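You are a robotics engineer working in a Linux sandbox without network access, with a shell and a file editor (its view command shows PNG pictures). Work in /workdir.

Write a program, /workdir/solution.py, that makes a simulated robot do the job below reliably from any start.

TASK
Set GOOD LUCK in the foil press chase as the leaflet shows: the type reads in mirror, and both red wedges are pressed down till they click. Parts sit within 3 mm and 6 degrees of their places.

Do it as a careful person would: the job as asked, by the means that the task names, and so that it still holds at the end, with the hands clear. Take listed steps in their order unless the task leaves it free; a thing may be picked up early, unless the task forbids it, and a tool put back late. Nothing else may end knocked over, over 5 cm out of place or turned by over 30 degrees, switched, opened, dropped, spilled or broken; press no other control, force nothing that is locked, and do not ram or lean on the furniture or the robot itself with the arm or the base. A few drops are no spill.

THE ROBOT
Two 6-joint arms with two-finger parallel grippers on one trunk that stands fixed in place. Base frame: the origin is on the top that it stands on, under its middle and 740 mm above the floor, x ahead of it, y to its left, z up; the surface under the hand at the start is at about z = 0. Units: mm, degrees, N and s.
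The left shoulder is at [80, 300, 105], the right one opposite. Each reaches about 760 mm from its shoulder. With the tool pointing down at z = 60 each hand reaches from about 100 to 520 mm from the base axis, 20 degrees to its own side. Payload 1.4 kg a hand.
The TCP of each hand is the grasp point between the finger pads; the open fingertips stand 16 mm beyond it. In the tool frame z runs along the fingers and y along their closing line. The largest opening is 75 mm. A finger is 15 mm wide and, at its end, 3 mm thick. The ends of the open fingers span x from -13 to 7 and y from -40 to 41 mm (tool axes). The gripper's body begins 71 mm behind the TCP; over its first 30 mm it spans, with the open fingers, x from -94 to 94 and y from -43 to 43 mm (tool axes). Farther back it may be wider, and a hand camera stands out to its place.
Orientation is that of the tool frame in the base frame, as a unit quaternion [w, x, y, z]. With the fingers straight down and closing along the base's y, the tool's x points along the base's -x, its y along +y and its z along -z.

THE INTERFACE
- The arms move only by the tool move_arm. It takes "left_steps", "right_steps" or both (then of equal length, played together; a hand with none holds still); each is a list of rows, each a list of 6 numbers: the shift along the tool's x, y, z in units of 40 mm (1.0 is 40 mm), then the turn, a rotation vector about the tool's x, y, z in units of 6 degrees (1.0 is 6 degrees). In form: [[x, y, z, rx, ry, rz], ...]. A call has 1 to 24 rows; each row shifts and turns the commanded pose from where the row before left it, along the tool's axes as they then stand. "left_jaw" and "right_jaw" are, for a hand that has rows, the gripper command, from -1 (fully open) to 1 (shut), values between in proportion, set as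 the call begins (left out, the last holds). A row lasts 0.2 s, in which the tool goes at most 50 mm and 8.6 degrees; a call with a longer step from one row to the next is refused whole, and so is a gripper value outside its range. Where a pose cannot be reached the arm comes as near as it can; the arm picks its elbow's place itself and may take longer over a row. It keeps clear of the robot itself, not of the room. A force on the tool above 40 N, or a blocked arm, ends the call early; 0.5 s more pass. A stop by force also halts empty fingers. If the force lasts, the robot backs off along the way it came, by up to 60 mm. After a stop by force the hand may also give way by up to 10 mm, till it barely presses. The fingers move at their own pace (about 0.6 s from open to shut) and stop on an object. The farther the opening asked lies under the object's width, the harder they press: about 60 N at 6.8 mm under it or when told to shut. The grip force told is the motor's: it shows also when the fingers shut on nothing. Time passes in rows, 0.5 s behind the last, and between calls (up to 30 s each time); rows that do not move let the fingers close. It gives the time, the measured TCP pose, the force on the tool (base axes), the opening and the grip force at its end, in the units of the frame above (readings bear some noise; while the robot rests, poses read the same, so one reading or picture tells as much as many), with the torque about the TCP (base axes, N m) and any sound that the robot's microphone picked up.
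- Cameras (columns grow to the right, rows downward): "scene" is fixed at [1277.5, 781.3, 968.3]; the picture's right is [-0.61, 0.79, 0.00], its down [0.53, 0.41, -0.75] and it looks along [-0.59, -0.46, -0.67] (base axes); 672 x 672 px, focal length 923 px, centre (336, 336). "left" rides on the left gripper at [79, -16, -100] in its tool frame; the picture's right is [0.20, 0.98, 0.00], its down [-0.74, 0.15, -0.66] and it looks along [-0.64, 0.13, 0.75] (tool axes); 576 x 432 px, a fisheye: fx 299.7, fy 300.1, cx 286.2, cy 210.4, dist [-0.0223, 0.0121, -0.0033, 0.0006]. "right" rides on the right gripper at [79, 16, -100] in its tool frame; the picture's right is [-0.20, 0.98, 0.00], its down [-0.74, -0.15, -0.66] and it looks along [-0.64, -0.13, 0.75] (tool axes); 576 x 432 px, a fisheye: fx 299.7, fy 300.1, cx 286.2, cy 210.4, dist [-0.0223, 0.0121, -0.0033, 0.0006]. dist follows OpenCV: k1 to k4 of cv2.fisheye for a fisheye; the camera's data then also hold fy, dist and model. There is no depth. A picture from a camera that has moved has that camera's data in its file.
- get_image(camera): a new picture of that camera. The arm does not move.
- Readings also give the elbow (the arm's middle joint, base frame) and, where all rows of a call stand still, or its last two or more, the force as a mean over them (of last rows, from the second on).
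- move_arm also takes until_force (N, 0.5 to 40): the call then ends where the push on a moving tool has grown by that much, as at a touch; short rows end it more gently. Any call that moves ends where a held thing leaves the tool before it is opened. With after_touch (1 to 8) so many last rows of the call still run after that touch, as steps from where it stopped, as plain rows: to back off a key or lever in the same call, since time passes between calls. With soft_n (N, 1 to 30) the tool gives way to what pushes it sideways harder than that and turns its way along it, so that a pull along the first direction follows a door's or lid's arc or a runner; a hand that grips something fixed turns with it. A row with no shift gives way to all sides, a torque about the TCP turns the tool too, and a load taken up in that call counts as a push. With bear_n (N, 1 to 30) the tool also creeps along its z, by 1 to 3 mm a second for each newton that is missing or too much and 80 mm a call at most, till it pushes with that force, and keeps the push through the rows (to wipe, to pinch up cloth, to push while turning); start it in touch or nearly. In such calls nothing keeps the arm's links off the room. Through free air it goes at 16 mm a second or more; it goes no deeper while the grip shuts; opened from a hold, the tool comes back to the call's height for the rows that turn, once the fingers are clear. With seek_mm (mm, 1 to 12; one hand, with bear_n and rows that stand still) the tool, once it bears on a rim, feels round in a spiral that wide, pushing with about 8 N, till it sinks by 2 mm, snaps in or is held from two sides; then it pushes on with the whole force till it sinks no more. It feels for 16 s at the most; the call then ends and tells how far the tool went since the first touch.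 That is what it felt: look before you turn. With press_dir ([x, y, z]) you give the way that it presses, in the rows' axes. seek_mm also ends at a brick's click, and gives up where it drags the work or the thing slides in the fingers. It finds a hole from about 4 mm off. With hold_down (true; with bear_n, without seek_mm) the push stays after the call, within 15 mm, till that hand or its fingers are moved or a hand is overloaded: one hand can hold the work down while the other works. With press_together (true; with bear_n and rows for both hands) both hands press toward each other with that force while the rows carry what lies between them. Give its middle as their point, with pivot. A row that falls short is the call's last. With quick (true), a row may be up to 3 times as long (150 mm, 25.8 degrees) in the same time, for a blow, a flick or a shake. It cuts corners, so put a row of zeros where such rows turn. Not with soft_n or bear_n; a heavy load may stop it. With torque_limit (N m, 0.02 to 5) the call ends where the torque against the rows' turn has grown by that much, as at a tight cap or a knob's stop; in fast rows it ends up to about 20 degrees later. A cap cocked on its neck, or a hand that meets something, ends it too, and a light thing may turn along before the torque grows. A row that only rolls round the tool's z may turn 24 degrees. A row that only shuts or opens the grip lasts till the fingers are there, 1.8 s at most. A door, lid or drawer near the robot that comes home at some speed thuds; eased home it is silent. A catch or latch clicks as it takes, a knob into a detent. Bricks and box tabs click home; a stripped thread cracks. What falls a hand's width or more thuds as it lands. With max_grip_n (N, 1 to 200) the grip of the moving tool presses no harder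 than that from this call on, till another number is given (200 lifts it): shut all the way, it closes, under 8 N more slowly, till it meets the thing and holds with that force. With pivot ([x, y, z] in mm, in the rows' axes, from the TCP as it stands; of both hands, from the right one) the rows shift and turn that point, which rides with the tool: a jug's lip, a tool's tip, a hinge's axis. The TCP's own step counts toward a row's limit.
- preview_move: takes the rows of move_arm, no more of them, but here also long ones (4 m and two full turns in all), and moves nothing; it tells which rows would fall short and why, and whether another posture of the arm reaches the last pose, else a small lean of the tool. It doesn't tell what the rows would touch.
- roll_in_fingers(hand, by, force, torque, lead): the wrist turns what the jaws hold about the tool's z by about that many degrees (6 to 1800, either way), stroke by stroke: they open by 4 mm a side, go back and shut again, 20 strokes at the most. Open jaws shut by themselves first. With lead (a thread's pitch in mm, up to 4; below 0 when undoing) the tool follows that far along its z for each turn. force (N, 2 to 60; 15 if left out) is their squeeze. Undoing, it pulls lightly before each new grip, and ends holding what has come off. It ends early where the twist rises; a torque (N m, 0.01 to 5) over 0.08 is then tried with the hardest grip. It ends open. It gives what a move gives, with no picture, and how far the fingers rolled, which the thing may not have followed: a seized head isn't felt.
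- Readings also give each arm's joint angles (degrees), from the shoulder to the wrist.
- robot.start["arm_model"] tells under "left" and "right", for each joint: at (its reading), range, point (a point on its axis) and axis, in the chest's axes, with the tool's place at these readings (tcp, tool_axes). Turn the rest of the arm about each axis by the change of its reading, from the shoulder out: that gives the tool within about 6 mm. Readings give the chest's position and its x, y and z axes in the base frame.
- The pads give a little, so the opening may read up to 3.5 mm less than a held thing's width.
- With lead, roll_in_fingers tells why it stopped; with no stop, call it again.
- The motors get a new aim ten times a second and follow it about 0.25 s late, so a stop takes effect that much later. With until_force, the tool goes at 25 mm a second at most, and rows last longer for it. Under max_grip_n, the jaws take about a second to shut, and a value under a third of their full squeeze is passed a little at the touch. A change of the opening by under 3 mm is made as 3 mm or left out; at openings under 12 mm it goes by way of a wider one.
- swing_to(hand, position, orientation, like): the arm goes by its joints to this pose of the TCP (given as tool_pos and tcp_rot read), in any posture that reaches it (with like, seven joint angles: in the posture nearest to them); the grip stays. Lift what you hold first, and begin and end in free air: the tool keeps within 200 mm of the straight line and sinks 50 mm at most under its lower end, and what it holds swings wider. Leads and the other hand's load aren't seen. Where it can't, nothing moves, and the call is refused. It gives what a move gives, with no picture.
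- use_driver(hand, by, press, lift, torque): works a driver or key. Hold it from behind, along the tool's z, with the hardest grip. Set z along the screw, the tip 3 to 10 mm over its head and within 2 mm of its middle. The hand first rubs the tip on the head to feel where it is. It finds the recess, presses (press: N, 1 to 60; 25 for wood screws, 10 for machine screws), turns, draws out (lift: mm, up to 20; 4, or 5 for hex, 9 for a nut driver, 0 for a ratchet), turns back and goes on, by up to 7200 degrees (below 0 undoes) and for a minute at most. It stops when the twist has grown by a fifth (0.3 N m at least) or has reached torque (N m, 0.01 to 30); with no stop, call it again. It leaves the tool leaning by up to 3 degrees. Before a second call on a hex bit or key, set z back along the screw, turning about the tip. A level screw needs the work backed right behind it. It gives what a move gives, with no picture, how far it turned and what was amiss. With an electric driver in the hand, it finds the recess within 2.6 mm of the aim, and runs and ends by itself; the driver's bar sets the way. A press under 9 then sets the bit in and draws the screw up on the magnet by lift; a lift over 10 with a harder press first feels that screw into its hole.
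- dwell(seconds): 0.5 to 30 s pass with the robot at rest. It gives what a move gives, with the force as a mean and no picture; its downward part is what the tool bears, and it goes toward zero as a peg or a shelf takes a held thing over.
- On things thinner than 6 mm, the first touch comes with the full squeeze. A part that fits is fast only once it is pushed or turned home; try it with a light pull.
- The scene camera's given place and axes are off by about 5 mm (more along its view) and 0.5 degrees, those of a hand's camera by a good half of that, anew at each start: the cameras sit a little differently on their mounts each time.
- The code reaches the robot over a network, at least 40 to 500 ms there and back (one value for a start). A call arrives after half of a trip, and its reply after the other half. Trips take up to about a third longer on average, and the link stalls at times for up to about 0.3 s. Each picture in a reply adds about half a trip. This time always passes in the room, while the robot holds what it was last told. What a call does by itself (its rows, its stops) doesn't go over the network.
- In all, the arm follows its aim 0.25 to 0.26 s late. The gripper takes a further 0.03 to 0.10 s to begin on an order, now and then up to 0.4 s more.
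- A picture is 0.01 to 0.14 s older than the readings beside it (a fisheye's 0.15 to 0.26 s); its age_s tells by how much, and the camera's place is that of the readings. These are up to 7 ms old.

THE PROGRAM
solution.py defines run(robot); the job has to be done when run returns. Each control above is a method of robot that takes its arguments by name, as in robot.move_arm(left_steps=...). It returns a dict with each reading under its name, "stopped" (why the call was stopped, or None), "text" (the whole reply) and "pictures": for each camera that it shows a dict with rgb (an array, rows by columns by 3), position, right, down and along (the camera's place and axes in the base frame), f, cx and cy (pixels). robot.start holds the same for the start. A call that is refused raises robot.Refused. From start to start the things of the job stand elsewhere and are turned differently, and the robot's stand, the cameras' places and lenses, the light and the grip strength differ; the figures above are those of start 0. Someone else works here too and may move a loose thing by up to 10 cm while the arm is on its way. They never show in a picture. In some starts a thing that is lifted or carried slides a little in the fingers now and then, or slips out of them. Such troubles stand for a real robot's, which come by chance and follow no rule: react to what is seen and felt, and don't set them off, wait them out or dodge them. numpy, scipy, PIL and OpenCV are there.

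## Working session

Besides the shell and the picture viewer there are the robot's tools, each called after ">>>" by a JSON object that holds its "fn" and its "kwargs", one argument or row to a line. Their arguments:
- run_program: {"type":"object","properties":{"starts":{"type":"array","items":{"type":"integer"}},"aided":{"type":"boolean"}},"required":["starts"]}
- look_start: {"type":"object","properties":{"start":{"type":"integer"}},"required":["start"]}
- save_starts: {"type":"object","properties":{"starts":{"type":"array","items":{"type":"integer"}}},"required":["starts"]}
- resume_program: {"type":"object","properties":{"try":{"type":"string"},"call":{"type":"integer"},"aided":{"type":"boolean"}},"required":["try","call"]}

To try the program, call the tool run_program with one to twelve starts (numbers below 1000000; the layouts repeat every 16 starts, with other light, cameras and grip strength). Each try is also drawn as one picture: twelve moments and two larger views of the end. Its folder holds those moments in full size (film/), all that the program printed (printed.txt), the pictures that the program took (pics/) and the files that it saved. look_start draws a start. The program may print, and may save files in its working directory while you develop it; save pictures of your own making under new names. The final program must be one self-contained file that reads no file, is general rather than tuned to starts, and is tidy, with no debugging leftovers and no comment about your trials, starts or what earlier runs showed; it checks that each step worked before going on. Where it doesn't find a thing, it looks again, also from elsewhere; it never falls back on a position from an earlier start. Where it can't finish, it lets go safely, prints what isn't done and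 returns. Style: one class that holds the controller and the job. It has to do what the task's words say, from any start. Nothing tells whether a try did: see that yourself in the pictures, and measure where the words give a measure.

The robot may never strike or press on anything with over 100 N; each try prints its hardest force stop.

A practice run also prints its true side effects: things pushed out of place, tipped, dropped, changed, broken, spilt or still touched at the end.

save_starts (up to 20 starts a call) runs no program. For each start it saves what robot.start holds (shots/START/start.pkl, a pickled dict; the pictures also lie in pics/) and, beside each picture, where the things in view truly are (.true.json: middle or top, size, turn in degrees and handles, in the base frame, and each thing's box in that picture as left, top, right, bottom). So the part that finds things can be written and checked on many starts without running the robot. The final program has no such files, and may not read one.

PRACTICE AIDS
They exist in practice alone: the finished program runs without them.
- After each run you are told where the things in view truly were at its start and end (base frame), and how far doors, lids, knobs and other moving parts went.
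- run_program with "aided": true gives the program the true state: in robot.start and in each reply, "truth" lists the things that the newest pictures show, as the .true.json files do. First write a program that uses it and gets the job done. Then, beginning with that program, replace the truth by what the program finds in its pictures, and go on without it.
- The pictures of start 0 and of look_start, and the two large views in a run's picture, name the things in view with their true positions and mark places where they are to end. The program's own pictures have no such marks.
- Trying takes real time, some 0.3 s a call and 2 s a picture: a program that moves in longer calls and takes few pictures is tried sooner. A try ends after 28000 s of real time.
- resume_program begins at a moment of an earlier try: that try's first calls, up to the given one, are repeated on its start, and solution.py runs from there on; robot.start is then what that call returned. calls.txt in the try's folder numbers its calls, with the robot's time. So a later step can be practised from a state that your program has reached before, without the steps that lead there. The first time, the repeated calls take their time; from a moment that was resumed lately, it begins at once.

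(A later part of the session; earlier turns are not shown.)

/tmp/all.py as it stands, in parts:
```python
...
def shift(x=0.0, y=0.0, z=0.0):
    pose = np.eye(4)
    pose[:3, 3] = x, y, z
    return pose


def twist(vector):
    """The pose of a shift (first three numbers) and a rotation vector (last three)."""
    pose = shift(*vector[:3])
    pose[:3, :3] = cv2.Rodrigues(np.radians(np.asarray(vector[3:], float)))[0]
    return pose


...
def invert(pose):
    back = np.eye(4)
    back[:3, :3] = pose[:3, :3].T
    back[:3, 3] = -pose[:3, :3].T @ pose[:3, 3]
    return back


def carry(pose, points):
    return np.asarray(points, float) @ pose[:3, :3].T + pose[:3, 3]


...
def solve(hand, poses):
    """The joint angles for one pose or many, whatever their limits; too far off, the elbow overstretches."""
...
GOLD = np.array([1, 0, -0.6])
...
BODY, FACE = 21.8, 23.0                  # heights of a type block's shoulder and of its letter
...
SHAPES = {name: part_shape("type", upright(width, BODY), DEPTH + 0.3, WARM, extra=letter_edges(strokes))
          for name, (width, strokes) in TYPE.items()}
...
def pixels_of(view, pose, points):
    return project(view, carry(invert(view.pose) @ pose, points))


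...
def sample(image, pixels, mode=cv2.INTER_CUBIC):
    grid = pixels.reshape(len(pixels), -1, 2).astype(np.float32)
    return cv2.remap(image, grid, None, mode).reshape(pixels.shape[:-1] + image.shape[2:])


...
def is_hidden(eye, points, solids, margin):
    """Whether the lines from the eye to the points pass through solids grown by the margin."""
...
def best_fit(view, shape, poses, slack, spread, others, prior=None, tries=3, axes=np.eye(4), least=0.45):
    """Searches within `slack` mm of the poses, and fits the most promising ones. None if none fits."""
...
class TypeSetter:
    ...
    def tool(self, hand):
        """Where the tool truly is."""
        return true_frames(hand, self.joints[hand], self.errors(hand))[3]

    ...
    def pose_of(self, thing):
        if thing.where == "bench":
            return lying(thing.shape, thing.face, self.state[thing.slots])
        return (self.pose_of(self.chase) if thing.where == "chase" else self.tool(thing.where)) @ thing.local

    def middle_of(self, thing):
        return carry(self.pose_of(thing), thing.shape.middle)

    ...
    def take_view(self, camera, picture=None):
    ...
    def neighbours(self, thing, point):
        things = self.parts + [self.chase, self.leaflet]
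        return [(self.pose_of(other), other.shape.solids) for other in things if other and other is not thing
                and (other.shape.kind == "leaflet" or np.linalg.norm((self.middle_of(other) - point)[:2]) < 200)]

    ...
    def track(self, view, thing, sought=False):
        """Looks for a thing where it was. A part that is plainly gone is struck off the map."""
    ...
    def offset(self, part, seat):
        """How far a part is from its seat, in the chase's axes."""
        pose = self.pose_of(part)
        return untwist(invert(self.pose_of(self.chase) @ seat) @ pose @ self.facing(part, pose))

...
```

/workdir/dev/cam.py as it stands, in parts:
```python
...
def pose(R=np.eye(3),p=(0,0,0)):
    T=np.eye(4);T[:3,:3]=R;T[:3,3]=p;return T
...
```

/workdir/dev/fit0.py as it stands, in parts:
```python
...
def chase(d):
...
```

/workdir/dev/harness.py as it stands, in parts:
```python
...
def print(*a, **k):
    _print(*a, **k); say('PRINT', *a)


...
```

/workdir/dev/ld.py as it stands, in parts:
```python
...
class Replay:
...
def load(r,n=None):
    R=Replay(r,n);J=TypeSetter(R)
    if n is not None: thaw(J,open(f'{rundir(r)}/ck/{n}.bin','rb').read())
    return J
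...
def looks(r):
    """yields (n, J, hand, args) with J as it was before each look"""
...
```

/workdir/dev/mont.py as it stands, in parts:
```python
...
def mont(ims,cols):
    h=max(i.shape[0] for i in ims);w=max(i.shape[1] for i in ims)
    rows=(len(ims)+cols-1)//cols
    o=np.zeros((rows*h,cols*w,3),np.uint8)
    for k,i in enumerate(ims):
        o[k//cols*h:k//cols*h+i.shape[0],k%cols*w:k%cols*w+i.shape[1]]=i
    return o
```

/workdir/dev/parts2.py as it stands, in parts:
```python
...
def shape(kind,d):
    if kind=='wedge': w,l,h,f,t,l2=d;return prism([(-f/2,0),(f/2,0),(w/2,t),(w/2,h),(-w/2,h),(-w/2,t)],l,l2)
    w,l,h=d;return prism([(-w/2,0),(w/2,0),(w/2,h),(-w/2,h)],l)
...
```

View /workdir/dev/m0.png

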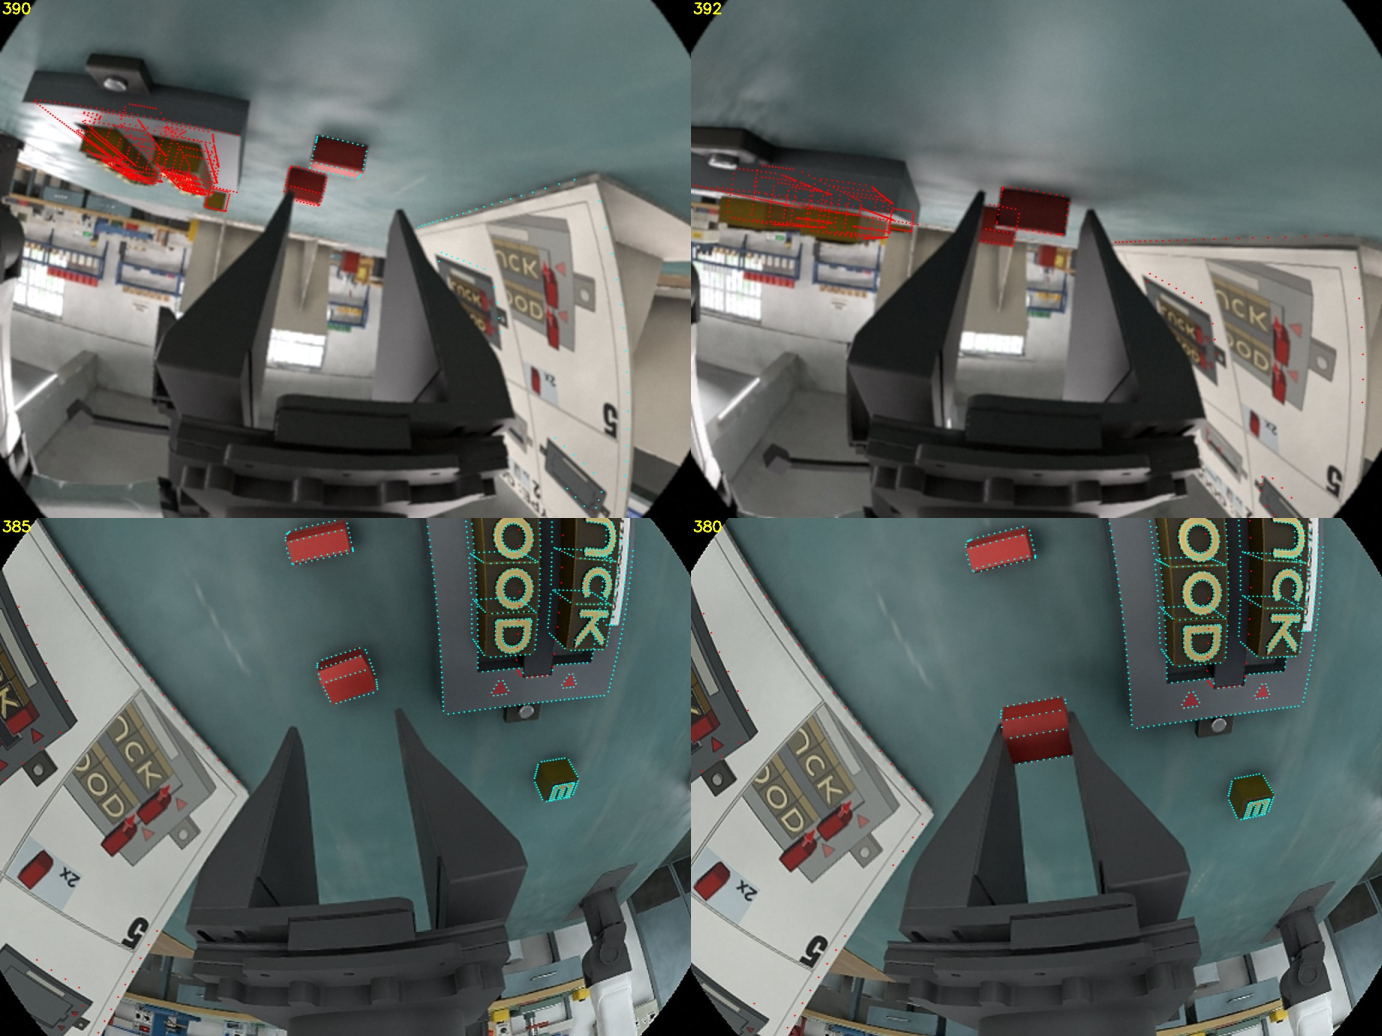

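```bash
cd /workdir && cat > dev/t_k4.py <<'EOF'
def rd(r,h):
    w,x,y,z=r[h+'_tcp_rot'];p=shift(*r[h+'_tool_pos']);p[:3,:3]=Rotation.from_quat([x,y,z,w]).as_matrix();return p
S=np.array([40,40,40,6,6,6.])
def dz(t): return lambda q:twist(q*(np.abs(q)>t)*S)
H={'exact':lambda q:twist(q*S),'r2':lambda q:twist(q.round(2)*S),'r3':lambda q:twist(q.round(3)*S),'r4':lambda q:twist(q.round(4)*S),
 'dz.01':dz(.01),'dz.003':dz(.003),'dz.001':dz(.001),'dzrot':lambda q:twist(q*S*np.r_[1,1,1,[np.linalg.norm(q[3:])>.005]*3]),
 'rotfirst':lambda q:twist(np.r_[0,0,0,q[3:]*6])@shift(*q[:3]*40),'f32':lambda q:twist(np.float16(q)*S)}
for run,h,end in [('019_start34','right',560),('019_start37','right',750),('019_start38','right',440),('019_start45','left',370)]:
    R=Replay(run);out=[]
    for name,f in H.items():
        cmd=rd(R.log[0][2],h);E=[]
        for n,(nm,k,r) in enumerate(R.log[:end]):
            if nm!='move_arm' or isinstance(r,tuple) or h+'_steps' not in k: continue
            for q in k[h+'_steps']: cmd=cmd@f(np.array(q))
            if r['stopped']: cmd=rd(r,h)
            E.append(np.linalg.norm((rd(r,h)-cmd)[:3,3]))
        out.append(f'{name} {np.median(E[-80:]):.1f}')
    print(run,*out)
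R=Replay('019_start37');h='right';cmd=rd(R.log[0][2],h)
for n,(nm,k,r) in enumerate(R.log[:340]):
    if nm!='move_arm' or h+'_steps' not in k: continue
    for q in k[h+'_steps']: cmd=cmd@twist(np.array(q)*S)
    if n>245: print(n,len(k[h+'_steps']),(rd(r,h)-cmd)[:3,3].round(1),(solve(h,rd(r,h))-solve(h,cmd)).round(1),solve(h,cmd).round(),r[h+'_tool_pos'])
EOF
N=70 dev/py dev/t_k4.py
```

```text
019_start34 exact 3.2 r2 12.0 r3 2.2 r4 3.3 dz.01 5.9 dz.003 4.5 dz.001 3.0 dzrot 2.6 rotfirst 162.2 f32 3.3
019_start37 exact 9.6 r2 47.2 r3 9.8 r4 9.6 dz.01 30.4 dz.003 17.6 dz.001 9.1 dzrot 9.8 rotfirst 344.8 f32 9.7
019_start38 exact 5.1 r2 18.4 r3 6.1 r4 5.1 dz.01 9.6 dz.003 7.1 dz.001 5.1 dzrot 5.6 rotfirst 482.0 f32 5.2
019_start45 exact 5.5 r2 12.9 r3 4.5 r4 5.5 dz.01 18.1 dz.003 9.7 dz.001 5.4 dzrot 4.8 rotfirst 178.5 f32 5.6
246 6 [ 2.1 -0.6  1.5] [-0.2  0.1 -0.5  0.3 -0.  -0.2] [ 57.  43.  56.  71.  83. -31.] [309.4, 84.3, 77.8]
250 9 [ 2.3 -2.1  0.5] [-0.5 -0.1  0.1  0.3 -0.3 -0.6] [ 82.  24.  89.  67.  90. -25.] [128.3, 31.7, 69.6]
251 1 [ 2.3 -2.4  0.2] [-0.6 -0.3  0.3  0.2 -0.4 -0.7] [ 82.  24.  89.  67.  90. -25.] [128.3, 31.4, 69.3]
253 6 [ 3.1 -1.   3. ] [-0.6 -0.5 -0.   0.3 -0.3 -0.5] [ 82.  25.  95.  59.  90. -25.] [127.5, 34.2, 34.4]
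255 2 [ 3.3 -1.1  3.3] [-0.6 -0.5 -0.   0.4 -0.3 -0.6] [ 82.  25.  95.  58.  90. -25.] [126.1, 34.2, 33.1]
256 1 [ 4.  -0.5  2.8] [-0.8 -0.5 -0.   0.1 -0.3 -0.6] [ 82.  25.  95.  58.  90. -25.] [126.8, 34.8, 32.6]
257 7 [ 2.  -1.8 -4.8] [-0.4  0.5  0.5 -0.3 -0.2 -0.4] [ 81.  23.  89.  66.  89. -25.] [129.3, 32.4, 65.9]
259 7 [ 2.9  0.3 -0.2] [-0.4  0.4 -0.6  0.2 -0.1 -0.3] [ 61.  31.  77.  71.  90. -28.] [262.7, 16.4, 75.3]
261 5 [ 3.1 -1.  -1. ] [-0.7  0.3 -0.3  0.1 -0.7 -0.7] [ 63.  30.  83.  63.  96. -25.] [263.5, 20.3, 49.7]
263 2 [ 3.9 -1.5 -0.9] [-0.9  0.3 -0.3  0.1 -0.8 -0.8] [ 64.  30.  83.  63.  96. -25.] [263.3, 20.5, 50.2]
264 6 [ 3.5 -0.3  3. ] [-0.8 -0.  -0.7  0.5 -0.8 -0.7] [ 64.  31.  84.  62.  96. -25.] [262.8, 21.8, 46.1]
265 6 [8.  0.3 3.4] [-0.8  0.2 -1.   0.2  0.3 -0.9] [ 65.  30.  86.  61.  96. -24.] [257.7, 22.5, 45.5]
266 8 [ 2.9 -0.2 -0.6] [-0.4  0.6 -0.8  0.5 -0.  -0.3] [ 61.  34.  80.  66.  90. -28.] [261.5, 21.6, 39.1]
267 3 [ 2.1 -0.1  0.5] [-0.3  0.4 -0.7  0.5  0.  -0.2] [ 61.  34.  80.  66.  90. -28.] [261.7, 21.7, 37.7]
268 9 [ 2.4  7.5 -0.4] [-0.2  0.7 -1.2 -0.6 -1.  -0.1] [ 60.  31.  85.  64.  90. -29.] [262.2, 14.8, 37.1]
269 6 [2.1 1.5 3.2] [-0.5 -0.2 -0.6  0.2 -0.9 -0.6] [ 61.  33.  83.  64.  90. -28.] [261.8, 15.9, 36.8]
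270 2 [0.7 0.  0.2] [-0.3  0.1 -0.2  0.1 -0.5 -0.3] [ 60.  33.  82.  64.  89. -29.] [262.5, 15.9, 37.0]
271 1 [2.1 0.2 0.3] [-0.4  0.3 -0.6  0.3 -0.3 -0.2] [ 60.  33.  82.  64.  89. -29.] [263.9, 16.1, 37.1]
272 6 [ 2.4 -0.1 -2.9] [-0.3  0.8 -0.5  0.2 -0.1 -0.3] [ 60.  32.  75.  73.  89. -29.] [266.5, 15.5, 72.3]
276 15 [6.1 0.2 0.6] [-0.3  1.7 -1.  -0.5 -0.  -0.4] [ 10. -28. 139.  69.  91. -45.] [185.6, -313.2, 67.6]
277 1 [ 5.7 -0.1  0.1] [-0.4  1.8 -0.9 -0.6 -0.  -0.5] [ 10. -28. 139.  69.  91. -45.] [185.2, -313.5, 67.1]
279 6 [ 5.5 -0.4  0.3] [-0.4  1.4 -0.8 -0.7  0.1 -0.3] [ 10. -26. 147.  59.  91. -45.] [184.6, -313.3, 28.9]
281 2 [ 5.3 -0.7 -0.3] [-0.5  1.3 -0.6 -0.8  0.1 -0.5] [ 10. -27. 147.  59.  91. -45.] [181.5, -313.5, 28.1]
282 1 [ 5.1 -0.9 -0.3] [-0.7  1.4 -0.7 -0.7  0.  -0.7] [ 10. -27. 147.  59.  91. -45.] [181.3, -313.7, 28.1]
283 6 [ 4.9  0.1 -1.1] [-0.2  1.7 -0.6 -0.7  0.  -0.6] [ 10. -28. 139.  69.  91. -46.] [186.3, -313.5, 65.1]
285 14 [ 4.5  0.5 -2.9] [-0.7  0.5 -0.2 -0.5 -0.4 -0.7] [ 62.  36.  69.  74.  90. -27.] [264.5, 38.5, 70.9]
287 5 [ 4.1  0.5 -3.7] [-0.6  1.  -0.8  0.1 -0.5 -0.9] [ 65.  35.  76.  65.  96. -24.] [263.6, 43.3, 47.6]
289 2 [ 4.  -0.5 -5.1] [-0.7  1.2 -0.7  0.2 -0.6 -0.8] [ 65.  34.  77.  64.  96. -24.] [264.0, 42.5, 46.3]
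290 6 [ 4.2 -0.6  2.4] [-0.7  0.7 -1.7  1.5 -0.4 -0.8] [ 65.  34.  79.  63.  96. -24.] [264.1, 42.5, 45.8]
291 6 [ 9.3 -0.2  2.7] [-0.9  0.4 -1.2  0.4  0.7 -1.1] [ 66.  33.  80.  62.  96. -23.] [259.6, 43.0, 45.1]
292 8 [ 2.2  0.2 -1.1] [-0.4  0.4 -0.4  0.1 -0.4 -0.3] [ 63.  37.  74.  67.  90. -26.] [261.4, 43.0, 38.9]
293 3 [1.7 0.4 0.4] [-0.4  0.3 -0.6  0.3 -0.5 -0.3] [ 63.  38.  74.  67.  90. -26.] [261.9, 43.2, 37.9]
294 9 [ 1.7  8.6 -0.2] [-0.   0.6 -1.1 -0.8 -1.  -0.2] [ 62.  34.  79.  65.  90. -27.] [262.0, 36.8, 37.6]
295 6 [1.9 2.4 3. ] [-0.4 -0.2 -0.6  0.  -1.  -0.6] [ 62.  36.  78.  65.  90. -27.] [262.1, 37.7, 36.9]
296 2 [0.5 0.5 0.5] [-0.3  0.5 -0.9  0.7 -0.6 -0.2] [ 62.  36.  77.  65.  89. -28.] [262.6, 38.2, 37.4]
297 1 [ 2.1  1.3 -0.1] [-0.4  0.6 -0.9  0.4 -0.6 -0.3] [ 62.  36.  77.  65.  89. -28.] [264.2, 39.0, 36.8]
298 6 [ 3.6  1.  -1.4] [-0.4  1.  -1.2  0.5 -0.1 -0.3] [ 61.  36.  69.  74.  88. -28.] [268.0, 39.4, 73.4]
300 3 [ 5.1  1.1 -2.8] [-0.6  1.5 -1.7  0.8 -0.3 -0.7] [ 61.  34.  71.  73.  89. -27.] [266.6, 36.8, 74.8]
301 1 [ 5.   1.  -2.9] [-0.6  1.2 -1.3  0.4 -0.2 -0.7] [ 61.  34.  71.  73.  89. -27.] [266.5, 36.7, 74.7]
303 6 [5.3 1.  2.1] [-0.7  0.4 -1.2  0.5 -0.4 -0.8] [ 62.  35.  77.  65.  89. -27.] [265.8, 37.3, 42.6]
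305 2 [ 5.3  0.1 -0.1] [-0.7  0.8 -1.2  0.6 -0.3 -0.7] [ 62.  35.  78.  65.  89. -26.] [262.5, 36.2, 39.0]
306 1 [ 3.2 -0.2 -0.3] [-0.7  0.8 -1.2  0.9 -0.9 -0.7] [ 62.  35.  78.  65.  89. -26.] [260.4, 35.9, 38.8]
307 6 [ 3.   0.8 -3.2] [-0.4  0.8 -0.5 -0.1 -0.2 -0.1] [ 61.  35.  70.  74.  88. -27.] [263.6, 36.1, 73.6]
308 3 [ 3.8  0.4 -4.6] [-0.5  1.6 -1.3  0.7 -0.3 -0.7] [ 61.  31.  76.  67.  87. -28.] [263.7, 37.1, 67.9]
310 5 [ 4.1  0.4 -1. ] [-0.7  0.7 -0.9  0.4 -0.7 -0.7] [ 64.  32.  80.  63.  95. -25.] [264.2, 40.0, 51.6]
312 3 [ 4.3 -0.6 -2.9] [-0.7  1.1 -1.   0.6 -0.4 -0.7] [ 64.  31.  82.  60.  95. -25.] [263.9, 40.6, 48.5]
313 6 [ 4.2 -0.8  4.7] [-0.7  0.5 -1.9  1.8 -0.5 -0.8] [ 64.  31.  83.  58.  95. -25.] [263.7, 40.5, 48.1]
314 6 [9.7 0.3 5.1] [-1.   0.2 -1.4  0.5  0.4 -1.3] [ 66.  30.  85.  58.  95. -24.] [259.6, 41.6, 47.5]
315 8 [ 4.3 -0.1  8.5] [-0.4 -0.  -1.9  1.7  0.2 -0.3] [ 62.  34.  79.  63.  88. -27.] [263.1, 40.9, 48.4]
316 3 [ 3.4 -0.  10.8] [-0.3 -0.2 -2.2  2.2  0.2 -0.2] [ 62.  34.  79.  62.  88. -27.] [263.2, 41.0, 48.2]
317 8 [ 4.3  0.5 -1.9] [-0.5  1.1 -1.3  0.6 -0.2 -0.7] [ 61.  33.  69.  73.  88. -27.] [267.7, 40.9, 84.3]
319 6 [ 4.1  0.  -3.2] [-0.8  1.4 -1.4  0.9 -0.9 -0.7] [ 64.  32.  80.  62.  95. -25.] [265.3, 41.1, 49.3]
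321 3 [ 4.2 -0.3 -2.7] [-0.7  1.2 -1.2  0.7 -0.5 -0.6] [ 64.  31.  82.  60.  95. -25.] [265.4, 42.1, 48.7]
322 6 [ 4.2 -0.3  4.9] [-0.7  0.9 -2.5  2.3 -0.4 -0.6] [ 64.  31.  83.  58.  95. -25.] [265.3, 42.2, 48.3]
323 7 [8.4 1.7 5.4] [-0.9  0.4 -1.8  0.8  0.  -1.2] [ 66.  30.  85.  57.  95. -24.] [258.9, 44.3, 47.8]
324 8 [3.5 0.7 8.7] [-0.4 -0.2 -1.7  1.5  0.1 -0.1] [ 62.  34.  79.  63.  88. -27.] [262.9, 42.9, 48.6]
325 3 [ 2.6  0.8 11. ] [-0.2 -0.2 -2.2  2.1  0.2  0.1] [ 62.  34.  79.  62.  88. -27.] [263.0, 43.0, 48.4]
326 8 [ 4.3  0.6 -2. ] [-0.5  1.2 -1.4  0.7 -0.2 -0.5] [ 61.  33.  69.  73.  88. -27.] [267.5, 42.9, 84.5]
328 6 [ 4.6  0.4 -1.6] [-0.8  1.1 -1.4  0.8 -0.8 -1. ] [ 64.  32.  80.  61.  95. -25.] [267.2, 42.6, 50.7]
330 2 [ 4.4 -0.3 -0.4] [-0.9  0.7 -1.1  0.7 -0.9 -1. ] [ 64.  33.  79.  63.  95. -25.] [265.9, 42.1, 52.3]
331 6 [4.8 0.2 3.7] [-0.8  0.5 -1.7  1.2 -0.6 -1. ] [ 64.  33.  80.  61.  95. -25.] [266.2, 42.7, 48.4]
332 7 [8.6 1.2 3.8] [-0.9  0.7 -1.9  0.9  0.2 -1.1] [ 66.  32.  82.  60.  95. -23.] [258.4, 43.8, 47.5]
333 8 [ 3.1  0.6 -0.2] [-0.4  1.  -1.6  1.  -0.1 -0.1] [ 62.  36.  76.  66.  89. -27.] [261.9, 42.8, 41.1]
334 3 [2.1 0.7 0.6] [-0.3  1.  -1.7  1.3 -0.2 -0.1] [ 62.  36.  76.  65.  89. -27.] [261.9, 42.9, 39.4]
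335 10 [ 2.5  7.9 -0.1] [-0.2  1.1 -1.9 -0.  -1.1 -0.1] [ 61.  33.  82.  63.  89. -28.] [262.5, 33.1, 38.9]
336 6 [2.5 1.6 3.5] [-0.6  0.4 -1.5  1.1 -1.1 -0.5] [ 61.  34.  80.  63.  89. -27.] [262.4, 33.9, 38.6]
```

```bash
cd /workdir && cat > dev/t_k5.py <<'EOF'
def rd(r,h):
    w,x,y,z=r[h+'_tcp_rot'];p=shift(*r[h+'_tool_pos']);p[:3,:3]=Rotation.from_quat([x,y,z,w]).as_matrix();return p
S=np.array([40,40,40,6,6,6.]);FS=np.arange(0,.6,.05)
from scipy.ndimage import median_filter
for run,h,end in [('019_start33','right',440),('019_start34','right',560),('019_start35','right',840),('019_start37','right',750),('019_start38','right',440),('019_start45','left',370),('019_start37','left',750)]:
    R=Replay(run);cmd=rd(R.log[0][2],h);q=solve(h,cmd);lag=np.zeros((len(FS),6));E=[];L=[];K=[]
    for n,(nm,k,r) in enumerate(R.log[:end]):
        if nm!='move_arm' or isinstance(r,tuple) or h+'_steps' not in k: continue
        q0=q
        for row in k[h+'_steps']:
            cmd=cmd@twist(np.array(row)*S);q1=solve(h,cmd);lag=(lag-(q1-q)).clip(-FS[:,None],FS[:,None]);q=q1
        if r['stopped']: cmd=rd(r,h);q=solve(h,cmd)
        if r[h+'_tool_pos'][2]>55 and np.abs(q-q0).max()>1: E.append(solve(h,rd(r,h))-q);L.append(lag.copy())
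    E=np.array(E);L=np.array(L);res=E[:,None]-L;res-=median_filter(res,(15,1,1));sd=np.sqrt(np.mean(res.clip(-1,1)**2,0))
    print(run,h,len(E),'raw',sd[0].round(2),'best',sd.min(0).round(2),'f',FS[sd.argmin(0)])
EOF
dev/py dev/t_k5.py
```

```text
019_start33 right 51 raw [0.13 0.31 0.3  0.26 0.21 0.22] best [0.12 0.22 0.29 0.25 0.17 0.18] f [0.05 0.25 0.05 0.05 0.1  0.15]
019_start34 right 99 raw [0.17 0.27 0.41 0.36 0.16 0.24] best [0.14 0.24 0.39 0.32 0.14 0.21] f [0.1  0.1  0.1  0.15 0.1  0.15]
019_start35 right 215 raw [0.21 0.43 0.45 0.34 0.23 0.27] best [0.2  0.32 0.42 0.31 0.19 0.25] f [0.1  0.3  0.2  0.15 0.1  0.1 ]
019_start37 right 116 raw [0.2  0.42 0.51 0.39 0.25 0.22] best [0.17 0.37 0.5  0.36 0.23 0.2 ] f [0.15 0.2  0.1  0.15 0.15 0.15]
019_start38 right 83 raw [0.19 0.33 0.37 0.25 0.18 0.24] best [0.17 0.26 0.36 0.23 0.16 0.21] f [0.1  0.2  0.15 0.15 0.1  0.2 ]
019_start45 left 73 raw [0.19 0.37 0.36 0.36 0.19 0.24] best [0.16 0.31 0.36 0.3  0.18 0.22] f [0.1  0.3  0.05 0.2  0.05 0.1 ]
019_start37 left 39 raw [0.2  0.34 0.33 0.2  0.21 0.23] best [0.14 0.26 0.27 0.18 0.18 0.17] f [0.2  0.25 0.2  0.15 0.2  0.15]
```

```bash
cd /workdir && cat > dev/t_l.py <<'EOF'
# averaged rectified letter faces, with the model drawn over
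def say(*a,**k): pass
def overlay(*a,**k): pass
A={};N={};G=.08;g=np.arange(-15,15,G)
for r in sys.argv[1:]:
    for n,J,hand,a in looks(r):
        if a and a[0] is False: continue
        if not any(p.where=='chase' and p.shape.kind=='type' for p in J.parts) or np.linalg.norm(J.tool(hand)[:2,3]-J.middle_of(J.chase)[:2])>75: continue
        v=J.take_view(hand);J.track(v,J.chase)
        if J.chase.seen is not v: continue
        C=J.pose_of(J.chase)
        for p in J.parts:
            if p.where!='chase' or p.seat is None or p.shape.kind!='type': continue
            P=C@shift(J.offset(p,p.seat)[0])@p.seat;o=J.neighbours(p,P[:3,3])
            if np.linalg.norm(v.pose[:3,3]-P[:3,3])>200: continue
            f=best_fit(v,p.shape,[P],3,(6,.5,.02,.02,.02,1.5),o,P,axes=C)
            if not f or f.quality<.75: continue
            pts=np.stack(np.meshgrid(g,-g,FACE),-1)[:,:,0]
            if is_hidden(carry(invert(v.blockers[-1][0]),v.pose[:3,3]),carry(invert(v.blockers[-1][0])@f.pose,pts[::30,::30].reshape(-1,3)),v.blockers[-1][1],0).any(): continue
            im=sample(v.image,pixels_of(v,f.pose,pts))@np.float32(GOLD);lo,hi=np.percentile(im[60:-60,60:-60],(20,92));im=(im-lo)/(hi-lo)
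            A[p.name]=A.get(p.name,0)+im;N[p.name]=N.get(p.name,0)+1
pickle.dump((A,N),open('/tmp/let.pkl','wb'));print(N)
EOF
cat > dev/t_l2.py <<'EOF'
A,N=pickle.load(open('/tmp/let.pkl','rb'));ims=[];G=.08
for k in A:
    im=cv2.cvtColor((A[k]/N[k]*230+10).clip(0,255).astype(np.uint8),8);im=cv2.resize(im,None,fx=1.25,fy=1.25);s=1.25/G
    px=lambda p:(int(round((p[0]+15)*s)),int(round((15-p[1])*s)))
    cs,_=cv2.findContours((im[...,0]>125).astype(np.uint8),1,1);cv2.drawContours(im,cs,-1,(0,200,0))
    for e in SHAPES[k].edges:
        if e[0,2]>20: cv2.circle(im,px(e[0]),2,(0,0,255),-1)
    ims.append(im)
cv2.imwrite('/workdir/dev/m0.png',mont(ims,4))
EOF
dev/py dev/t_l.py 019_start33 019_start34 019_start38 019_start45 && dev/py dev/t_l2.py
```

```text
{'G': 55, 'O': 95, 'D': 32, 'L': 17, 'U': 21, 'C': 19, 'K': 16}
```

View /workdir/dev/m0.png

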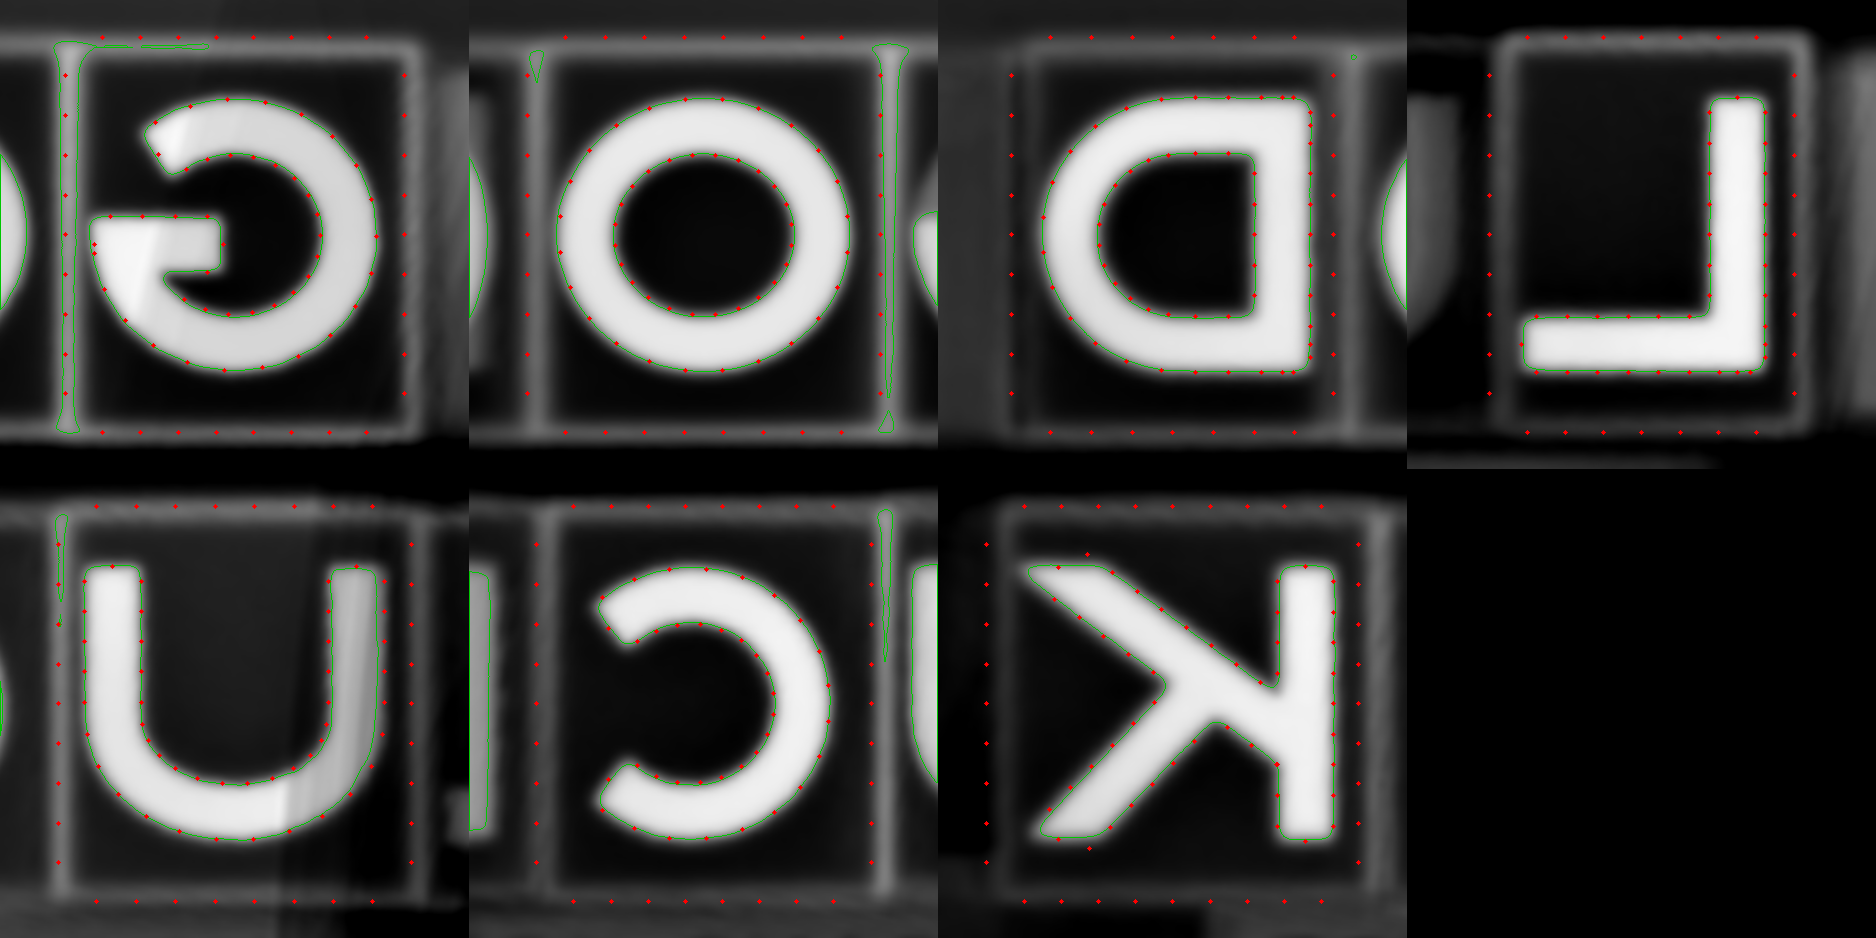

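```bash
cd /workdir && ls && wc -l src/*.py
```

```text
dev
pics
runs
shots
solution.py
src
start0
   86 src/a_geom.py
  139 src/b_arm.py
  325 src/c_shapes.py
  191 src/d_vision.py
  126 src/d_vision2.py
  266 src/e_state.py
  162 src/f_motion.py
  128 src/g_plan.py
  248 src/g_plan2.py
  104 src/h_job.py
 1775 total
```

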